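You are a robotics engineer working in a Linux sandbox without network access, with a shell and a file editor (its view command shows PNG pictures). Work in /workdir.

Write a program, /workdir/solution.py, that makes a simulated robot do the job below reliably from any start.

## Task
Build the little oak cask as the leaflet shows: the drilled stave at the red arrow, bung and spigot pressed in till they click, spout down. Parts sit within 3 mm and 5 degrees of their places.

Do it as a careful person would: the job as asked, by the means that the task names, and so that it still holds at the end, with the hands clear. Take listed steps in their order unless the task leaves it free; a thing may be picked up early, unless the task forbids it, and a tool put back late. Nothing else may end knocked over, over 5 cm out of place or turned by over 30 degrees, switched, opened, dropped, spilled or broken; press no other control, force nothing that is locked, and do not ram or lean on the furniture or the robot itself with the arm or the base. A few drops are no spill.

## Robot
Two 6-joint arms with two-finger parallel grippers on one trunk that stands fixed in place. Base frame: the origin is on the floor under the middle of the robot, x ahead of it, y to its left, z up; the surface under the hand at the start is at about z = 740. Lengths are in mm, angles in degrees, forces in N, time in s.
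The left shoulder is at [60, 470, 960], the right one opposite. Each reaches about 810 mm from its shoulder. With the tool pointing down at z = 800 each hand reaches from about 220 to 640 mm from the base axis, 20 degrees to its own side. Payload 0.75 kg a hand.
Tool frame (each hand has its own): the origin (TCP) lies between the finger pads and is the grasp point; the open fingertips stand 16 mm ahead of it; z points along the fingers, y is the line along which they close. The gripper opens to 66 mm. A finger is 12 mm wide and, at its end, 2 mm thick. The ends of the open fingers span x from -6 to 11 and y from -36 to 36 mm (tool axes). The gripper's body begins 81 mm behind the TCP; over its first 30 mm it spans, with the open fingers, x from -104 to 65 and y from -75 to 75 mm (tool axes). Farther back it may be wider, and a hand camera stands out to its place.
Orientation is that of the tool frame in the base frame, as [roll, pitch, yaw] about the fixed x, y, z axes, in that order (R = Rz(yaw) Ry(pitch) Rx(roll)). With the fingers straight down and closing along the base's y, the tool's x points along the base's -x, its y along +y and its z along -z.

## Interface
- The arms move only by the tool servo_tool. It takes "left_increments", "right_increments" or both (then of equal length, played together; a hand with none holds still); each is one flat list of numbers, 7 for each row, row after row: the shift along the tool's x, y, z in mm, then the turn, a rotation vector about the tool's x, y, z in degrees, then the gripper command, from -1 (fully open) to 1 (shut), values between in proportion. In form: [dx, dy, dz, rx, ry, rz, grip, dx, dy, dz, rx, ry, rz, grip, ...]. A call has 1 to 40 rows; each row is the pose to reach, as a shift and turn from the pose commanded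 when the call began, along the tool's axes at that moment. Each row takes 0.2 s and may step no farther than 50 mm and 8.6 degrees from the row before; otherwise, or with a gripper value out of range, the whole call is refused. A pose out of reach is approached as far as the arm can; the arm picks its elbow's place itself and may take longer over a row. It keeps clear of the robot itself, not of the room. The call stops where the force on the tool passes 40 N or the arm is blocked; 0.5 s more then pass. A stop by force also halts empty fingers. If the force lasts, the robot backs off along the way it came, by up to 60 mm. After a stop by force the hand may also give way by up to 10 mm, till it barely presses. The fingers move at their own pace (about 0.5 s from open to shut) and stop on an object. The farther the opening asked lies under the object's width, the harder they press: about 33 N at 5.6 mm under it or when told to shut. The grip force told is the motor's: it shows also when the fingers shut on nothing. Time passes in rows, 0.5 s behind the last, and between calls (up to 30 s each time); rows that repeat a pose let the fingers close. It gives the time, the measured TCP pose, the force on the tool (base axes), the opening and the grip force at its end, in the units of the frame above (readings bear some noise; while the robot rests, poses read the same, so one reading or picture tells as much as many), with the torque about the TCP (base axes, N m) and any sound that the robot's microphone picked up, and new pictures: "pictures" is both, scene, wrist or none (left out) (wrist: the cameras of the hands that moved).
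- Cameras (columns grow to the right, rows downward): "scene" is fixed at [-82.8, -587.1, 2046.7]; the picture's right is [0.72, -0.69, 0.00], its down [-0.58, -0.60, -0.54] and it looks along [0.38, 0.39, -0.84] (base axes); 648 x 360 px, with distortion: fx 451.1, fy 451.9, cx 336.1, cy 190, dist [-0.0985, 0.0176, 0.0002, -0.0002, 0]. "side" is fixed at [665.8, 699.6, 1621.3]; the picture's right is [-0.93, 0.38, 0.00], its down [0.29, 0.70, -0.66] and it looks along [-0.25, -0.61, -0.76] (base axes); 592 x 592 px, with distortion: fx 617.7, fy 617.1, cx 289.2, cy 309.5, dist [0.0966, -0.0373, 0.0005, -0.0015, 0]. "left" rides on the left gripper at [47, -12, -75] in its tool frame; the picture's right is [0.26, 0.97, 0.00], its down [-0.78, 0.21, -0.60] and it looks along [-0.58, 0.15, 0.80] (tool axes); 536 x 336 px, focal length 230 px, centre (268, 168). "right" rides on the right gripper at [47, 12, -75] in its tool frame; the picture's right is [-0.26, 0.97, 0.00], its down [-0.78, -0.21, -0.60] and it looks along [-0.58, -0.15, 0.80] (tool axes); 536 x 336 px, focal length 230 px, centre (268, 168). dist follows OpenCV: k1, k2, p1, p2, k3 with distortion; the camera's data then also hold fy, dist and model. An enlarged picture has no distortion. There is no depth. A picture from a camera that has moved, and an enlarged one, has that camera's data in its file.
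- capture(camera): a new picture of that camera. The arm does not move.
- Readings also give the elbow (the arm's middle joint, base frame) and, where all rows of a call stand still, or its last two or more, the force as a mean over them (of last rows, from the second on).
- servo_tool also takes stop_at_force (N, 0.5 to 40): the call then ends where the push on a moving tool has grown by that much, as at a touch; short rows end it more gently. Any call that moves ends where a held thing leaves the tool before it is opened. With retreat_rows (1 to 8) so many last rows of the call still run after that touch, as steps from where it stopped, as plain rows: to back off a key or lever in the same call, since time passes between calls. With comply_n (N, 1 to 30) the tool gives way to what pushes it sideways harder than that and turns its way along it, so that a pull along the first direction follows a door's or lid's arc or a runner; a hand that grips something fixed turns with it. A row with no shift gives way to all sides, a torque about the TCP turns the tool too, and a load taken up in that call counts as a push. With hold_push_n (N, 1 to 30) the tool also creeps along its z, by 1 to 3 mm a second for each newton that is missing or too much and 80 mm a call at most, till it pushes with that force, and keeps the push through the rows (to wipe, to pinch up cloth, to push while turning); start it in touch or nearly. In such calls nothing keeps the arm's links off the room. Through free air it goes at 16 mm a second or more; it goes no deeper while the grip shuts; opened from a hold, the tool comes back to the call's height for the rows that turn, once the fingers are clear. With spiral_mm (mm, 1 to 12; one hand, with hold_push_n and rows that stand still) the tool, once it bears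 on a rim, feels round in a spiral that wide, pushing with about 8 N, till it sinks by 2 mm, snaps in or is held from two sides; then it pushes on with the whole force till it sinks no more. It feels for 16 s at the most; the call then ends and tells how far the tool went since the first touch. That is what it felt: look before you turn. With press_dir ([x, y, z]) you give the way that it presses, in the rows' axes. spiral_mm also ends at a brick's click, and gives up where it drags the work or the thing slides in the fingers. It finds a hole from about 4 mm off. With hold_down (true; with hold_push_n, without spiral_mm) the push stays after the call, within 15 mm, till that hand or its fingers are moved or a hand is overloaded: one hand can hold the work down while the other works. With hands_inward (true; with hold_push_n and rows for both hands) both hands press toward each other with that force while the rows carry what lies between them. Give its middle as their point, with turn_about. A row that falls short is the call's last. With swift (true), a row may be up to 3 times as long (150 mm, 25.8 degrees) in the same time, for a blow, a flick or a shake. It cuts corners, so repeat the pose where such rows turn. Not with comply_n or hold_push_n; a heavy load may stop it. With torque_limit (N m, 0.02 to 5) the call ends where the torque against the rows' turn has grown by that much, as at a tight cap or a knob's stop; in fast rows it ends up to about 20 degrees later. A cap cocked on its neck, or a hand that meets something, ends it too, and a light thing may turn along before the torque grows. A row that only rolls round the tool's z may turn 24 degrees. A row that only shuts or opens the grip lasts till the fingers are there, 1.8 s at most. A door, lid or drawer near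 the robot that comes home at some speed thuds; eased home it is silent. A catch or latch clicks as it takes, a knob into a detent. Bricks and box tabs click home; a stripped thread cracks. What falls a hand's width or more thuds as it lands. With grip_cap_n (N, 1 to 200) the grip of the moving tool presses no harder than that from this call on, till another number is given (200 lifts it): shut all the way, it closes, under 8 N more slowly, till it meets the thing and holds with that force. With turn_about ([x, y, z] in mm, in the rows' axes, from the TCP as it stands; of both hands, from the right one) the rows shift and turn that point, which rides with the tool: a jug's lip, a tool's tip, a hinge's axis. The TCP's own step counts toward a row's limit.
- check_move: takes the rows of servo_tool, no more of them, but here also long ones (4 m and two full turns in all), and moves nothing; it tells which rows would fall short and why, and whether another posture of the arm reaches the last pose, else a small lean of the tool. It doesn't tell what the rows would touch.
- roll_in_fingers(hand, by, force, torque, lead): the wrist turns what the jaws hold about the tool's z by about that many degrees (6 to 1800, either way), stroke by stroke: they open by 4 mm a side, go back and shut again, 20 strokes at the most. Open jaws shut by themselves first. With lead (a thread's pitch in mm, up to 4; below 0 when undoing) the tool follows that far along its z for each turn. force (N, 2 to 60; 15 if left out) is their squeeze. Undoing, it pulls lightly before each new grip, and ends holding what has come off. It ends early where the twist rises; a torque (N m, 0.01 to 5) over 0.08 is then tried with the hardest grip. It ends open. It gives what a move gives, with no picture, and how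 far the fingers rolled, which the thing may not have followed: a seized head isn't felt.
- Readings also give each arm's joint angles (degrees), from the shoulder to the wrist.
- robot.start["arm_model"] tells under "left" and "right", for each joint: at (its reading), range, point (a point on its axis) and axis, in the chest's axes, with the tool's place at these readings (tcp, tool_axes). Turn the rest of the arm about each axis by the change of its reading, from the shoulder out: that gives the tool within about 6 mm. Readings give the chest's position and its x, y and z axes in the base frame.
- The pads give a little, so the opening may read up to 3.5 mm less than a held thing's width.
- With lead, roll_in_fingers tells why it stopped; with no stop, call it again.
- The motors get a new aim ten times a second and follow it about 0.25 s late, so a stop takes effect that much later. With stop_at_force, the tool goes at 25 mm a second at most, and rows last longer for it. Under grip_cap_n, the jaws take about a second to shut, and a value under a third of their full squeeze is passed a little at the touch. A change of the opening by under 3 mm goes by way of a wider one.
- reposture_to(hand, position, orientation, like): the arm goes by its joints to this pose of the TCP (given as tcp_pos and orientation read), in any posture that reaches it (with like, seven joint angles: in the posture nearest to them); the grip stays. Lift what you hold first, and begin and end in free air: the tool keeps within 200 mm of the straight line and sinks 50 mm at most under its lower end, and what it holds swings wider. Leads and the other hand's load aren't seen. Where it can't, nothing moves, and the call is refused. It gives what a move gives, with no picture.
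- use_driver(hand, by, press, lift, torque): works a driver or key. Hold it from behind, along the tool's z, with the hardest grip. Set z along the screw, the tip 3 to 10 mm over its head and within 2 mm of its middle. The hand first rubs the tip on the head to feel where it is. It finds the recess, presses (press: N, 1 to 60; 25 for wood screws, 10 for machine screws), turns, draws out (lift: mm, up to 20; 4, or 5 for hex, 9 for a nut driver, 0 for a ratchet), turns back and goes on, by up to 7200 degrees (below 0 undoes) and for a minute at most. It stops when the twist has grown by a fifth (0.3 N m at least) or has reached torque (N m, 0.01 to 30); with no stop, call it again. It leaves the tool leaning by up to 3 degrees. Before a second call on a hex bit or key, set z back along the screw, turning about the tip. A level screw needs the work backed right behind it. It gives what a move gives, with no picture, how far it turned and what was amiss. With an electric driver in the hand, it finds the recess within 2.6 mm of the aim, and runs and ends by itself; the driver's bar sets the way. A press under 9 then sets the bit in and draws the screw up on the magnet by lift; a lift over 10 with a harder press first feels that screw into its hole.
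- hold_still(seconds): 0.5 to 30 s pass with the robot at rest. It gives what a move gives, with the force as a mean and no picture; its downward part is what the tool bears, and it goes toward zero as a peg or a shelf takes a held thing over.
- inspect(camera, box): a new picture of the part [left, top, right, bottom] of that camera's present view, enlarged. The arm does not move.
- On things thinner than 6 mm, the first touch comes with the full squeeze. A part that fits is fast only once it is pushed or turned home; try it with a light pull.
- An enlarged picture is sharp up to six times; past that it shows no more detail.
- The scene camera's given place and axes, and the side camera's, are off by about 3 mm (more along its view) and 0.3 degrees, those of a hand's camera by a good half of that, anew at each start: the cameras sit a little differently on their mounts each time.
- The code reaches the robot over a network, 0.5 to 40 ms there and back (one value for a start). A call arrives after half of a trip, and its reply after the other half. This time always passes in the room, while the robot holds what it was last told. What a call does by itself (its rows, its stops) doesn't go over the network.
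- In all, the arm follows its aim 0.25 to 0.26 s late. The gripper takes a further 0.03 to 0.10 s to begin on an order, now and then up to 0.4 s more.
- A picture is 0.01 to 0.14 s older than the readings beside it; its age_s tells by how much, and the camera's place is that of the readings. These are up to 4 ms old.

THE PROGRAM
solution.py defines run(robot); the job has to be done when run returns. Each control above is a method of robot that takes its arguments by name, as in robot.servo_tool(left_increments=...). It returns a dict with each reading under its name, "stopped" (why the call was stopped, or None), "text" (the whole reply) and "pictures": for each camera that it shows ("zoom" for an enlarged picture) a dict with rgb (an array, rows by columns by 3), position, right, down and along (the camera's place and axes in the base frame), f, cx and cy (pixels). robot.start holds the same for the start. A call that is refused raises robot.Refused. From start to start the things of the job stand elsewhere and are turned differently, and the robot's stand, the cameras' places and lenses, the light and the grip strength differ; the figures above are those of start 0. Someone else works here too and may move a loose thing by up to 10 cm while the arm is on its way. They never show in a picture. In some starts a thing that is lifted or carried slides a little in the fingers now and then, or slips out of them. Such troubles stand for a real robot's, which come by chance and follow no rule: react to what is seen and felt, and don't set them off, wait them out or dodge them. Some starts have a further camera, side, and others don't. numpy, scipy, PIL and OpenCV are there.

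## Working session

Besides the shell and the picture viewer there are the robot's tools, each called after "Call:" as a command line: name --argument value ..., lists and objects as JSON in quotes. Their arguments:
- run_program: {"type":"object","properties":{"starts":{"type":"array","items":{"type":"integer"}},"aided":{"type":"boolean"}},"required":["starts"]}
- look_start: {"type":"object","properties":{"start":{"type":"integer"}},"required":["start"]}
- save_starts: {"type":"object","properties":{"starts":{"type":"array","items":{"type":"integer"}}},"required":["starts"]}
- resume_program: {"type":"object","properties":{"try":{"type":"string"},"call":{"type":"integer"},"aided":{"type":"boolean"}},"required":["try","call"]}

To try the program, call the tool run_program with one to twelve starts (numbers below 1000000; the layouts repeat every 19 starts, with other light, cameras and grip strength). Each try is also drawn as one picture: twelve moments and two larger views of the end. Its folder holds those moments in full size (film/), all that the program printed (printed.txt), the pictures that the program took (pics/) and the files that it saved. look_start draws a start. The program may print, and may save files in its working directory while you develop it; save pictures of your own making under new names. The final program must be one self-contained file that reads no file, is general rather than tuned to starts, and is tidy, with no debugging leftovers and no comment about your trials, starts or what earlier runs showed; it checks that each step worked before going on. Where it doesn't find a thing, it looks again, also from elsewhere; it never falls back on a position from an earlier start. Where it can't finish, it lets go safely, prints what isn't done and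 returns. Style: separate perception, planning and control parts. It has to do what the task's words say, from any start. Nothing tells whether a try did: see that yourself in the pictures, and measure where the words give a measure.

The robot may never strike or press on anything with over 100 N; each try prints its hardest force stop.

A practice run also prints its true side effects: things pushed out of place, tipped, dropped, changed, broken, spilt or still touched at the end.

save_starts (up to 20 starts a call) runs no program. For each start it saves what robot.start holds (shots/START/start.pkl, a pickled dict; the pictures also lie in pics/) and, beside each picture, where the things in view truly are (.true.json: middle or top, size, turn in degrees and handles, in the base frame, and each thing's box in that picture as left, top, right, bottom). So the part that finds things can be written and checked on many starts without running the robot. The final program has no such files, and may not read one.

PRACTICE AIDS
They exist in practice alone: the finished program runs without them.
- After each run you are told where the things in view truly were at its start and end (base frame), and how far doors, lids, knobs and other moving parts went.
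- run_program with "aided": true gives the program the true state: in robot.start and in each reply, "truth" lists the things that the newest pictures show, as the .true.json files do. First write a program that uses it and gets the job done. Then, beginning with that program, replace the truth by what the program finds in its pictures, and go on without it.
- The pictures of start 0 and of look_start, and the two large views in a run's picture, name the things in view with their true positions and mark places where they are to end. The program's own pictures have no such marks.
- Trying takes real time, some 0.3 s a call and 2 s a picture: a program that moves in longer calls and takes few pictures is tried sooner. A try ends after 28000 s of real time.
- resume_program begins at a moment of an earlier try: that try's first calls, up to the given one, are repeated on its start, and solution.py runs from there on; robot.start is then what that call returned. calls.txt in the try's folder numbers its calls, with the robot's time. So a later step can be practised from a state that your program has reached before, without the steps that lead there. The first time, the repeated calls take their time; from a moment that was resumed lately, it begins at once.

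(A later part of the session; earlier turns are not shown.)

```bash
cd /workdir && ls && wc src/*.py dev/*.py && cat src/a_geom.py src/b_arm.py
```

```text
dev
pics
runs
shots
solution.py
src
start0
tmp
  263  1218 10270 src/a_geom.py
   75   545  4036 src/b_arm.py
  103   737  5141 src/c_kit.py
  192  1174 10280 src/d_vision.py
  175   849  8136 src/e_world.py
  157   901  8344 src/g_plan.py
  100   514  5052 src/h_control.py
   59   192  3475 dev/base.py
   24    88  1612 dev/draw.py
   43    99  2162 dev/kin.py
   35    72  1610 dev/kin0.py
   65   173  4736 dev/kitparams.py
   14    42   746 dev/lib.py
  121   271  6649 dev/meas.py
   12    44   594 dev/mont.py
   19    37  1199 dev/ortho.py
    9    46   515 dev/rec.py
 1466  7002 74557 total
import copy
import itertools
from dataclasses import dataclass
from functools import cached_property

import cv2
import numpy as np
from scipy.linalg import block_diag
from scipy.sparse.csgraph import dijkstra
from scipy.spatial import ConvexHull, cKDTree
from scipy.spatial.transform import Rotation

# ======================================================================================
# Geometry. Lengths are in mm and angles in degrees; a pose is a 4 x 4 matrix.
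# ======================================================================================

X, Y, Z = np.eye(3)


def norm(v):
    return np.linalg.norm(v, axis=-1)


def dot(a, b):
    return np.einsum("...i,...i->...", a, b)


def unit(v):
    v = np.asarray(v, float)
    return v / np.maximum(norm(v), 1e-12)[..., None]


def rot(vector):
    """The rotation matrix of a rotation vector, or one for each of several."""
    return Rotation.from_rotvec(np.array(vector, float), degrees=True).as_matrix()


def rotvec(matrix):
    return Rotation.from_matrix(matrix[..., :3, :3]).as_rotvec(degrees=True)


def pose(position=(0, 0, 0), rotation=np.eye(3)):
    """One pose, or a stack of them."""
    stack = np.broadcast_shapes(np.shape(position)[:-1], np.shape(rotation)[:-2])
    result = np.zeros(stack + (4, 4))
    result[..., :3, :3], result[..., :3, 3], result[..., 3, 3] = rotation, position, 1
    return result


def turn(vector):
    return pose(rotation=rot(vector))


def frame(position, z, y):
    """The pose whose z axis lies along z and whose y axis lies as near as it can to y."""
    z = unit(z)
    x = unit(np.cross(y, z))
    return pose(position, np.stack(np.broadcast_arrays(x, np.cross(z, x), z), -1))


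def inv(p):
    back = np.swapaxes(p[..., :3, :3], -1, -2)
    return pose(-(back @ p[..., :3, 3:])[..., 0], back)


def apply(p, points):
    """The points as carried by a pose, or by each of a stack of poses."""
    points = np.asarray(points, float)
    origin = p[..., :3, 3] if points.ndim == 1 else p[..., None, :3, 3]
    return points @ np.swapaxes(p[..., :3, :3], -1, -2) + origin


def nudged(p, twist):
    """The pose shifted by twist[:3] and turned about its origin by twist[3:], in base axes."""
    return pose(p[..., :3, 3] + twist[..., :3], rot(twist[..., 3:]) @ p[..., :3, :3])


def twist_between(a, b):
    return np.concatenate([b[..., :3, 3] - a[..., :3, 3], rotvec(b @ inv(a))], -1)


def gap(a, b):
    """How far two poses lie apart: (mm, degrees)."""
    twist = twist_between(a, b)
    return norm(twist[..., :3]), norm(twist[..., 3:])


def angle(a, b):
    return np.degrees(np.arccos(np.clip(dot(unit(a), unit(b)), -1, 1)))


def heading(degrees):
    radians = np.radians(degrees)
    return np.stack([np.cos(radians), np.sin(radians), 0 * radians], -1)


def azimuth(v):
    return np.degrees(np.arctan2(v[1], v[0]))


def box(x0, x1, y0, y1, z0, z1):
    return np.array(list(itertools.product((x0, x1), (y0, y1), (z0, z1))), float)


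def circle(radius, z, sides=24, start=0.0):
    return np.array([radius * heading(start + 360 * k / sides) + z * Z for k in range(sides)])


def lathe(profile, sides=24, start=0.0):
    """The corners of a round body, from (radius, z) pairs."""
    return np.vstack([circle(radius, z, sides, start) for radius, z in profile])


def rectangle(half_x, half_y, z):
    return np.array([[half_x, half_y, z], [-half_x, half_y, z],
                     [-half_x, -half_y, z], [half_x, -half_y, z]], float)


class Solid:
    """A convex body: its corners, its faces as planes, and its edges with their faces."""

    def __init__(self, corners):
        self.corners = np.asarray(corners, float)
        hull = ConvexHull(self.corners)
        planes = hull.equations
        _, first = np.unique(np.round(planes * [200, 200, 200, 5]) + 0.0, axis=0, return_index=True)
        self.planes = planes[first]
        self.centre = (self.corners.min(0) + self.corners.max(0)) / 2
        self.radius = norm(self.corners - self.centre).max()
        self.edges = []
        for i, (simplex, neighbours) in enumerate(zip(hull.simplices, hull.neighbors)):
            for k, j in enumerate(neighbours):
                if i < j and planes[i, :3] @ planes[j, :3] < 0.9995:
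                    self.edges.append((*np.delete(simplex, k), planes[i, :3], planes[j, :3]))

    @cached_property
    def skin(self):
        """Points spread over the surface, the corners among them."""
        spacing, points = np.clip(self.radius / 8, 2.5, 18), [self.corners]
        for a, b, c in self.corners[ConvexHull(self.corners).simplices]:
            steps = int(2 * max(norm(a - b), norm(b - c), norm(c - a)) / spacing) + 1
            i, j = np.tril_indices(steps + 1)
            points.append(a + np.outer(i, b - a) / steps + np.outer(j, c - b) / steps)
        points = np.vstack(points)
        return points[np.unique(np.round(points / spacing), axis=0, return_index=True)[1]]

    def distance(self, points):
        """A lower bound of the points' distances, negative inside."""
        flat = points.reshape(-1, 3)
        return (self.planes[:, :3] @ flat.T + self.planes[:, 3:]).max(0).reshape(points.shape[:-1])

    def hides(self, eyes, points, slack):
        """Which points lie behind this body as seen from their eyes; slack grows the body."""
        hidden = passes_near(eyes, points, self.centre, self.radius + abs(slack))
        if hidden.any():
            outside = self.planes[:, :3] @ eyes[hidden].T + self.planes[:, 3:] - slack
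            rate = self.planes[:, :3] @ (points - eyes)[hidden].T
            crossing = -outside / np.where(np.abs(rate) < 1e-9, 1e-9, rate)
            enter = np.where(rate <= -1e-9, crossing, 0).max(0)
            leave = np.where(rate > -1e-9, crossing, 1).min(0)
            hidden[hidden] = np.maximum(enter, 0) < np.minimum(leave, 1)
        return hidden


def passes_near(starts, ends, centre, radius):
    rays, to_centre = ends - starts, centre - starts
    along = np.clip(dot(rays, to_centre) / dot(rays, rays), 0, 1)
    miss = rays * along[..., None] - to_centre
    return dot(miss, miss) < radius ** 2


class Shape:
    """A thing's form: convex solids, and points along the edges that a camera can show.

    marks are (corners of a closed line, normal) pairs: rims of holes and painted outlines.
    blocks are solids that hide and obstruct things but whose edges are not sought in pictures.
    A slim shape obstructs others with its convex hull.
    """

    def __init__(self, solids=(), marks=(), blocks=(), spacing=3.0, slim=False):
        self.solids = [Solid(corners) for corners in (*solids, *blocks)]
        corners = np.vstack([solid.corners for solid in self.solids])
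        self.bulk = [Solid(corners)] if slim else self.solids
        self.corners = corners
        self.centre = (corners.min(0) + corners.max(0)) / 2
        self.radius = norm(corners - self.centre).max()
        lines = [(solid.corners[a], solid.corners[b], n1, n2)
                 for solid in self.solids[:len(solids)] for a, b, n1, n2 in solid.edges]
        rows = self._sample(lines, spacing)
        points, n1, n2 = rows[:, :3], rows[:, 6:9], rows[:, 9:]
        rows = rows[self._ends_face(points, n1, n2) | self._ends_face(points, n2, n1)]
        lines = [(a, b, n, n) for loop, normal in marks
                 for a, b, n in zip(loop, np.roll(loop, -1, 0), np.broadcast_to(normal, loop.shape))]
        rows = np.vstack([rows, self._sample(lines, spacing)])
        self.points, self.tangents, self.normal1, self.normal2 = np.split(rows, 4, 1)
        bend = dot(self.normal1, self.normal2)
        self.rounded = (bend > 0.85) & (bend < 0.99999)

    @staticmethod
    def _sample(lines, spacing):
        rows = []
        for a, b, n1, n2 in lines:
            length = norm(b - a)
            if length > 1.2:
                count = max(1, round(length / spacing))
                rows += [np.r_[a + (b - a) * (k + 0.5) / count, (b - a) / length, n1, n2]
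                         for k in range(count)]
        return np.array(rows).reshape(-1, 12)

    def _ends_face(self, points, normal, other):
        """Whether an exposed face ends at these points, rather than running on flush."""
        outward = 0.3 * unit(other - normal * dot(normal, other)[:, None])
        exposed = self.distance(points - outward + 0.02 * normal) > 0
        meets_wall = self.distance(points + outward + 0.02 * normal) < 0
        drops_off = self.distance(points + outward - 0.02 * normal) > 0
        return exposed & (meets_wall | drops_off)

    def facing(self, eye):
        """The edge points that face the eye; of rounded surfaces, those on the outline."""
        to_eye = eye - self.points
        front1, front2 = dot(self.normal1, to_eye) > 0, dot(self.normal2, to_eye) > 0
        return np.flatnonzero(np.where(self.rounded, front1 != front2, front1 | front2))

    def distance(self, points):
        return np.min([solid.distance(points) for solid in self.solids], 0)

    def nudged(self, at, twist):
        """The pose after a twist about the shape's middle."""
        return nudged(at @ pose(self.centre), twist) @ pose(-self.centre)

    def twist(self, a, b):
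        return twist_between(a @ pose(self.centre), b @ pose(self.centre))


class Body:
    """A shape at a pose."""

    def __init__(self, name, shape, at):
        self.name, self.shape, self.pose = name, shape, at

    @property
    def centre(self):
        return apply(self.pose, self.shape.centre)

    def hides(self, eyes, points, slack=0.0):
        hidden = passes_near(eyes, points, self.centre, self.shape.radius + abs(slack))
        if hidden.any():
            back = inv(self.pose)
            eyes = apply(back, np.broadcast_to(eyes, points.shape)[hidden])
            points = apply(back, points[hidden])
            hidden[hidden] = np.any([solid.hides(eyes, points, slack)
                                     for solid in self.shape.solids], 0)
        return hidden

    def distance(self, points):
        return self.shape.distance(apply(inv(self.pose), points))


def hidden_by(bodies, eyes, points, slack=-0.15):
    hidden = np.zeros(points.shape[:-1], bool)
    for body in bodies:
        hidden |= body.hides(eyes, points, slack)
    return hidden


# ======================================================================================
# Kinematics. Six joints: waist, shoulder, elbow, forearm roll, wrist pitch, tool roll.
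# ======================================================================================

HANDS = ("left", "right")
OTHER = {"left": "right", "right": "left"}
SHOULDER = {"left": np.array([60.0, 470, 960]), "right": np.array([60.0, -470, 960])}
UPPER_ARM, FOREARM, HAND_LENGTH = np.array([59.55, 0, 300]), 300.0, 199.8
JOINT_LOW = np.array([-170, -98, 28, -168, 9, -168])
JOINT_HIGH = np.array([170, 66, 172, 168, 105, 168])
CAMERA_MOUNT = {"left": pose([47, -12, -75], rot([-31.15, -23.98, 72.46])),
                "right": pose([47, 12, -75], rot([-25.68, -33.38, 100.81]))}

# The ways in which an arm differs from its readings, and how large each usually is.
OFFSET, PLAY, SHIFT, LEAN, LENGTH, SAG = (slice(0, 6), slice(6, 12), slice(12, 15),
                                          slice(15, 17), slice(17, 20), slice(20, 23))
ARM_ERROR_SIZE = np.array([1.2, 1.2, 1.2, 3, 3, 3] + [0.2, 0.1, 0.1, 0.25, 0.2, 0.3] + [4] * 3
                          + [0.3] * 2 + [1.5] * 3 + [0.6] * 3)


def spin(axis, degrees):
    """Rotation matrices about a coordinate axis, one for each angle."""
    radians = np.radians(degrees)
    i, j = (axis + 1) % 3, (axis + 2) % 3
    matrices = np.zeros(np.shape(radians) + (3, 3))
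    matrices[..., axis, axis] = 1
    matrices[..., i, i] = matrices[..., j, j] = np.cos(radians)
    matrices[..., j, i] = np.sin(radians)
    matrices[..., i, j] = -np.sin(radians)
    return matrices


def forward(hand, joints, errors=np.zeros(len(ARM_ERROR_SIZE))):
    """The tool's pose and the elbow's place, for any number of postures or sets of errors."""
    q = joints + errors[..., OFFSET] + errors[..., PLAY]
    upper = np.sin(np.radians(q[..., 1] + 11))
    fore = np.sin(np.radians(q[..., 1] + q[..., 2]))
    tool = (fore * np.cos(np.radians(q[..., 4])) + np.cos(np.radians(q[..., 1] + q[..., 2]))
            * np.sin(np.radians(q[..., 4])) * np.cos(np.radians(q[..., 3])))
    sag = errors[..., SAG] * np.stack([0.6 * upper + 0.4 * fore, fore, tool], -1)
    lean, stretch = errors[..., LEAN], 1 + errors[..., LENGTH] / 300
    axes = (spin(0, lean[..., 0]) @ spin(1, lean[..., 1]) @ spin(2, q[..., 0])
            @ spin(1, q[..., 1] + sag[..., 0]))
    elbow = SHOULDER[hand] + errors[..., SHIFT] + axes @ UPPER_ARM * stretch[..., :1]
    axes = axes @ spin(1, q[..., 2] + sag[..., 1] - 90)
    wrist = elbow + axes[..., 0] * FOREARM * stretch[..., 1:2]
    axes = axes @ spin(0, q[..., 3]) @ spin(1, q[..., 4] + sag[..., 2] * np.cos(np.radians(q[..., 3])))
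    axes = axes @ spin(0, q[..., 5]) @ spin(1, 90)
    return pose(wrist + axes[..., 2] * HAND_LENGTH * stretch[..., 2:], axes), elbow


def backward(hand, tool):
    """The postures whose readings are these poses; the arm is straight where it falls short."""
    reach = tool[..., :3, 3] - HAND_LENGTH * tool[..., :3, 2] - SHOULDER[hand]
    span, upper = norm(reach), norm(UPPER_ARM)
    crook = np.degrees(np.arctan2(UPPER_ARM[0], UPPER_ARM[2]))

    def corner(a, b, opposite):
        return np.degrees(np.arccos(np.clip((a * a + b * b - opposite ** 2) / (2 * a * b), -1, 1)))

    waist = np.degrees(np.arctan2(reach[..., 1], reach[..., 0]))
    shoulder = np.degrees(np.arccos(reach[..., 2] / span)) - corner(upper, span, FOREARM) - crook
    elbow = 180 - corner(upper, FOREARM, span) + crook
    rest = spin(1, 90 - shoulder - elbow) @ spin(2, -waist) @ tool[..., :3, :3] @ spin(1, -90)
    wrist = np.degrees([np.arctan2(rest[..., 1, 0], -rest[..., 2, 0]),
                        np.arccos(np.clip(rest[..., 0, 0], -1, 1)),
                        np.arctan2(rest[..., 0, 1], rest[..., 0, 2])])
    return np.stack([waist, shoulder, elbow, *wrist], -1)


def room_to_move(joints):
    """How many degrees the tightest joint has left; negative for a posture that can't be."""
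    return np.minimum(joints - JOINT_LOW, JOINT_HIGH - joints).min(-1)
```

```bash
cd /workdir && cat src/c_kit.py src/d_vision.py
```

```text
# ======================================================================================
# The shapes of the kit and of the robot.
# ======================================================================================

# The kit's own frame has its origin in the middle of the base's top face.
MAT_LEVEL, TABLE_LEVEL = -39.5, -49.5
SLOT_RADIUS, TAP_SLOT = 52.6, 180
STAVE_HEIGHT, TENON_LENGTH = 150, 14
STAVE_STEPS = ((63, 0, 18), (60.5, 18, 73), (58, 73, 123), (55.5, 123, 150))
TAP_HOLE_HEIGHT = 48


def kit_shape():
    slot = rectangle(3.9, 9.4, 0) + SLOT_RADIUS * X
    marks = [(apply(turn(36 * k * Z), slot), Z) for k in range(10)]
    marks += [(circle(9.6, 0, 16), Z), (np.array([[-63, 0, 0], [-72, 10, 0], [-72, -10, 0.0]]), Z)]
    solids = [lathe([(72.1, 0), (72.1, -20)], 20, 9), box(-80, 80, -80, 80, MAT_LEVEL, -20),
              box(-200, 108, -410, 410, TABLE_LEVEL, MAT_LEVEL),
              box(-180, -140, 165, 265, MAT_LEVEL, MAT_LEVEL + 22),
              box(-159, -135, -7, 11, MAT_LEVEL, MAT_LEVEL + 20)]
    marks += [(circle(9, MAT_LEVEL + 22, 16) + [-160, 187, 0], Z)]
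    for x in (-70, 35):
        solids.append(box(x - 18, x + 18, 109, 379, MAT_LEVEL, MAT_LEVEL + 18))
        marks += [(rectangle(4, 9.6, MAT_LEVEL + 18) + [x, 244 + 54 * k, 0], Z) for k in range(-2, 3)]
    return Shape(solids, marks, [box(-240, 600, -900, 900, TABLE_LEVEL - 40, TABLE_LEVEL)], 4)


def leaflet_shape():
    """An A3 sheet that leans back on its stand; the origin is the middle of its lower edge."""
    sheet = apply(turn(30 * Y), box(0, 2, -210, 210, 0, 297))
    stand = np.vstack([apply(turn(30 * Y), box(4, 5, -190, 190, 10, 200)), box(10, 190, -200, 200, 0, 1)])
    return Shape([sheet], blocks=[stand], spacing=10)


def stave_shape(drilled=False):
    """x points out of the cask and z up; the origin is in the shoulder, over the tenon."""
    solids = [box(-3.6, 3.6, -9, 9, -TENON_LENGTH, 0)]
    for radius, low, high in STAVE_STEPS:
        section = np.vstack([radius * heading(np.linspace(-17, 17, 7)) - SLOT_RADIUS * X,
                             [[-7, -14.2, 0], [-7, 14.2, 0]]])
        solids.append(np.vstack([section + low * Z, section + high * Z]))
    marks = [(apply(pose([x, 0, TAP_HOLE_HEIGHT], rot(90 * Y)), circle(6, 0, 12)), np.sign(x) * X)
             for x in (-7, 8) if drilled]
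    return Shape(solids, marks, slim=True)


def hoop_shape(radius, height, wall=2.0):
    pieces = [np.array([r * heading(15.0 * (k + j)) + z * Z for r in (radius - wall + 0.5, radius - 0.1)
                        for j in (0, 1) for z in (0, height)]) for k in range(24)]
    outward = circle(1, 0, 60, 3)
    rims = [(circle(radius, height, 60), Z), (circle(radius - wall, height, 60), Z),
            (circle(radius, 0, 60), outward), (circle(radius - wall, 0, 60), -outward)]
    return Shape(marks=rims, blocks=pieces, spacing=7, slim=True)


def lid_shape():
    """The origin is in the underside of the rim."""
    return Shape([lathe([(43, -12), (43, 0)], 32), lathe([(55, 0), (55, 6)], 40),
                  lathe([(19, 6), (19, 20)])], [(circle(9, 20, 16), Z)])


def bung_shape():
    """The origin is in the underside of the head."""
    return Shape([lathe([(8, -15), (8.5, 0)], 20), lathe([(13.5, 0), (13.5, 12), (11.5, 14)])], spacing=2)


def spigot_shape():
    """The plug points along x from the origin; the spout points down."""
    plug = apply(turn(90 * Y), lathe([(5.5, 0), (5.5, 8), (4, 14)], 16))
    return Shape([box(-38, 0, -7, 7, -9, 9), plug, box(-33, -7, -3, 3, 13, 21),
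                  lathe([(4, -9), (4, -22)], 16) - 31 * X], spacing=2)


def finger_solids(side, opening=0.0):
    """The blade of a finger and its root, in the tool's frame."""
    def section(z, x0, x1, y0, y1):
        return [(x, side * (opening / 2 + y), z) for x in (x0, x1) for y in (y0, y1)]

    blade = section(15.5, -1, 8.8, 0, 1.8) + section(-40, -11, 22.3, 0, 17)
    root = section(-40, -11, 22.3, 0, 17) + section(-52, -14, 31, 0, 23) + section(-81, -14, 31, 0, 36)
    return np.array(blade), np.array(root)


def open_fingers_shape():
    """The edges by which a hand's camera finds its own place on the hand."""
    blades, roots = zip(*[finger_solids(side, FULL_OPENING) for side in (1, -1)])
    windows = [(np.array([[4.5, 0, -5.1], [14.1, 0, -40], [-2.2, 0, -40]]) + side * FULL_OPENING / 2 * Y,
                -side * Y) for side in (1, -1)]
    return Shape(blades, windows, roots, 1.5)


FULL_OPENING = 66.0
PAD = np.array([2.5, 0, 6])
KIT, LEAFLET, OPEN_FINGERS = kit_shape(), leaflet_shape(), open_fingers_shape()
FINGERS = {side: Shape(blocks=finger_solids(side)) for side in (1, -1)}
PALM = Shape(blocks=[box(-20, 30, -75, 75, -100, -75), box(-30, 30, -35, 35, -150, -100),
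                     box(-104, -30, -25, 25, -125, -81), box(30, 65, -30, 30, -110, -65),
                     box(-30, 30, -32, 32, -225, -150)])
LIMB = Shape(blocks=[box(-32, 32, -32, 32, -20, 320)])
STAND = Body("stand", Shape(blocks=[box(-300, 170, -600, 600, 770, 835), box(0, 120, 410, 530, 835, 1000),
                                    box(0, 120, -530, -410, 835, 1000)]), np.eye(4))


# ======================================================================================
# Perception: laying the edges of known shapes onto the edges in pictures.
# ======================================================================================

EDGE_BY_CHANCE = 0.25


class View:
    """A picture without distortion, and the pose of its camera (x right, y down, z ahead)."""

    def __init__(self, picture, at=None, occluders=()):
        self.rgb, self.focal = picture["rgb"], picture["f"]
        self.middle = np.array([picture["cx"], picture["cy"]]) - 0.5
        self.size = np.array(self.rgb.shape[1::-1])
        self.pose, self.occluders = at, list(occluders)
        if "dist" in picture:
            lens, ideal = (np.array([[self.focal, 0, self.middle[0]], [0, fy, self.middle[1]], [0, 0, 1]])
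                           for fy in (picture["fy"], self.focal))
            self.rgb = cv2.undistort(self.rgb, lens, np.asarray(picture["dist"]), None, ideal)
        smooth = cv2.GaussianBlur(np.log(self.rgb.astype(np.float32) + 25), (0, 0), 0.9)
        gx, gy = cv2.Scharr(smooth, -1, 1, 0) / 32, cv2.Scharr(smooth, -1, 0, 1) / 32
        self.tensor = np.stack([dot(gx, gx), dot(gx, gy), dot(gy, gy)], -1)
        self._ridges = {}

    @property
    def eye(self):
        return self.pose[:3, 3]

    def project(self, points):
        local = apply(inv(self.pose), points)
        return local[..., :2] / np.maximum(local[..., 2:], 1) * self.focal + self.middle

    def rays(self, pixels):
        flat = (np.asarray(pixels, float) - self.middle) / self.focal
        return unit(np.concatenate([flat, np.ones_like(flat[..., :1])], -1)) @ self.pose[:3, :3].T

    def shows(self, points, bodies=()):
        pixels = self.project(points)
        seen = (((pixels > 3) & (pixels < self.size - 4)).all(-1)
                & ((points - self.eye) @ self.pose[:3, 2] > 20))
        seen[seen] = ~(hidden_by(bodies, self.eye, points[seen])
                       | hidden_by(self.occluders, self.eye, points[seen], 1.0))
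        return seen

    @staticmethod
    def _edge_strength(tensor, nx, ny):
        """The squared contrast across a line with this normal, and how like an edge it is (0 to 1)."""
        across = np.maximum(tensor[..., 0] * nx * nx + tensor[..., 1] * 2 * nx * ny
                            + tensor[..., 2] * ny * ny, 0)
        along = tensor[..., 0] + tensor[..., 2] - across
        return across, (across / (across + 6 * along + 0.03 ** 2)) ** 2

    def ridges(self, blur):
        """For eight directions, how much more edge lies near each pixel than in its surroundings."""
        if blur not in self._ridges:
            maps = []
            for nx, ny, _ in heading(22.5 * np.arange(8)).tolist():
                across, strength = self._edge_strength(self.tensor, nx, ny)
                strength *= across > cv2.blur(across, (5, 5))
                ridge = cv2.GaussianBlur(strength, (0, 0), blur) - cv2.blur(strength, (8 * blur + 7,) * 2)
                maps.append(np.pad(ridge[1:-1, 1:-1], 1).astype(np.float16))
            self._ridges[blur] = np.array(maps)
        return self._ridges[blur]

    def edges_near(self, pixels, normals, reach):
        """The offsets and strengths of the edges that cross each pixel's normal."""
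        offsets = np.arange(-reach, reach + 0.01, 0.75)
        grid = (pixels[:, None] + normals[:, None] * offsets[:, None]).astype(np.float32)
        tensor = cv2.remap(self.tensor, grid[..., 0], grid[..., 1], cv2.INTER_CUBIC)
        across, strength = self._edge_strength(tensor, normals[:, :1], normals[:, 1:])
        contrast = np.sqrt(across)
        before, at, after = contrast[:, :-2], contrast[:, 1:-1], contrast[:, 2:]
        fine = 0.5 * (before - after) / np.minimum(before - 2 * at + after, -1e-9)
        strength = np.clip(strength[:, 1:-1], 0, 1) * ((at > before) & (at >= after))
        best = np.argsort(-strength, 1)[:, :int(reach / 2) + 1]
        return (np.take_along_axis(offsets[1:-1] + 0.75 * np.clip(fine, -0.5, 0.5), best, 1),
                np.take_along_axis(strength, best, 1))


class Outline:
    """The edge points of a body that a view should show, weighted by how sparse they are there."""

    def __init__(self, view, body, others):
        shape, self.view = body.shape, view
        chosen = shape.facing(apply(inv(body.pose), view.eye))
        chosen = chosen[view.shows(apply(body.pose, shape.points[chosen]), [body, *others])]
        self.points, self.tangents, self.centre = shape.points[chosen], shape.tangents[chosen], shape.centre
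        pixels, normals, _ = self.linearise(body.pose)
        self.directions = np.round(np.arctan2(normals[:, 1], normals[:, 0]) / np.pi * 8).astype(int) % 8
        self.weights = 1 / cKDTree(pixels).query_ball_point(pixels, 2.5, return_length=True)

    def linearise(self, at):
        """The points' pixels, their edges' normals, and how a twist moves them along those."""
        view, points = self.view, apply(at, self.points)
        pixels = view.project(points)
        along = unit(view.project(points + 0.1 * self.tangents @ at[:3, :3].T) - pixels)
        normals = along[:, ::-1] * [-1, 1]
        depth = np.maximum((points - view.eye) @ view.pose[:3, 2:3], 1)
        slopes = (np.c_[normals * view.focal, -dot(normals, pixels - view.middle)] / depth
                  @ view.pose[:3, :3].T)
        return pixels, normals, np.c_[slopes, np.radians(np.cross(points - apply(at, self.centre), slopes))]

    def ridge_score(self, poses, blur, most=250):
        step = len(self.points) // most + 1
        local = apply((inv(self.view.pose) @ poses).astype(np.float32), self.points[::step])
        pixels = local[..., :2] * (self.view.focal / np.maximum(local[..., 2:], 1)) + (self.view.middle + 0.5)
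        pixels = np.clip(pixels, 0, self.view.size - 1).astype(np.int32)
        found = self.view.ridges(blur)[self.directions[::step], pixels[..., 1], pixels[..., 0]]
        return found.astype(np.float32) @ self.weights[::step] * step


@dataclass
class Fit:
    """A pose found for a body. score grows with the edges met; share is the part that was met."""
    pose: np.ndarray
    spread: np.ndarray
    score: float = 0.0
    share: float = 0.0
    lead: float = 0.0


def outlines_of(views, body, others):
    return [o for o in (Outline(view, body, others) for view in views) if len(o.points)]


def refine(views, body, start, spread, others, reaches=(7, 3.5), tolerance=0.8):
    """Draw the body from the start onto the nearest edges; spread is the doubt in body.pose."""
    shape, at, stiffness = body.shape, start, np.linalg.inv(spread)
    for reach in reaches:
        outlines = outlines_of(views, Body(body.name, shape, at), others)
        if not outlines:
            return Fit(start, spread)
        rows = []
        for outline in outlines:
            pixels, normals, slopes = outline.linearise(at)
            rows.append((slopes, *outline.view.edges_near(pixels, normals, reach), outline.weights))
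        slopes, offsets, strengths, weights = map(np.concatenate, zip(*rows))
        so_far, twist = shape.twist(body.pose, at), np.zeros(6)
        for width in np.geomspace(max(reach / 2.5, tolerance), tolerance, 7):
            match = strengths * np.exp(-0.5 * ((offsets - (slopes @ twist)[:, None]) / width) ** 2)
            match *= (weights / (match.sum(1) + 0.15) / (2 * width ** 2))[:, None]
            information = (slopes.T * match.sum(1)) @ slopes + stiffness
            twist = np.linalg.solve(information, slopes.T @ dot(match, offsets) - stiffness @ so_far)
        at = shape.nudged(at, twist)
    met = (strengths * np.exp(-0.5 * ((offsets - (slopes @ twist)[:, None]) / (1.25 * tolerance)) ** 2)).max(1)
    surprise = (so_far + twist) @ stiffness @ (so_far + twist) / 2
    return Fit(at, np.linalg.inv(information), weights @ (met - EDGE_BY_CHANCE) - surprise / 2,
               weights @ met / weights.sum())


def locate(views, body, spread, others=(), tries=4, samples=2000, tolerance=0.8):
    """The best pose of a body within its doubt; lead tells how far it beats any other pose."""
    shape, outlines = body.shape, outlines_of(views, body, others)
    if not outlines:
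        return Fit(body.pose, spread)
    slopes = np.vstack([outline.linearise(body.pose)[2] for outline in outlines])
    slopes = np.linalg.qr(slopes, mode="r") / np.sqrt(len(slopes))
    root = np.linalg.cholesky(spread)
    _, pixel_doubts, axes = np.linalg.svd(slopes @ root)
    root = root @ axes[:len(pixel_doubts)].T
    starts = [body.pose]
    if pixel_doubts[0] > 0.8:
        random = np.random.default_rng(0)
        count = int(min(samples, 60 * np.prod(1 + pixel_doubts)))
        draws, step = np.zeros((1, len(pixel_doubts))), 1.3 * np.ones(len(pixel_doubts))
        for fineness in (1, 0.4, 0.15):
            draws = np.vstack([draws, draws[random.integers(len(draws), size=count)]
                               + step * random.normal(size=(count, len(step)))])
            blur = min((1, 2, 4), key=lambda b: abs(b - fineness * (0.5 + pixel_doubts[0] / 4)))
            poses = shape.nudged(body.pose, draws @ root.T)
            scores = (sum(outline.ridge_score(poses, blur) for outline in outlines) * (1 + blur)
                      - dot(draws, draws) / 4)
            draws = draws[distinct(draws * pixel_doubts, scores, 1.5, 16)]
            step, count = np.minimum(0.6, 1.2 * blur / pixel_doubts), count // 2 + 50
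        starts += list(shape.nudged(body.pose, draws[:tries] @ root.T))
    fits = sorted((refine(views, body, start, spread, others, tolerance=tolerance) for start in starts),
                  key=lambda fit: -fit.score)
    best = refine(views, body, fits[0].pose, spread, others, (3.5,), tolerance)
    rivals = [fit.score for fit in fits if norm(slopes @ shape.twist(best.pose, fit.pose)) > 2]
    best.lead = best.score - max([0, *rivals])
    return best


def distinct(places, scores, apart, most):
    """The indices of the best-scored places, leaving out any that lie near a better one."""
    chosen, left = [], np.argsort(-scores)
    while len(left) and len(chosen) < most:
        chosen.append(left[0])
        left = left[norm(places[left] - places[left[0]]) > apart]
    return chosen
```

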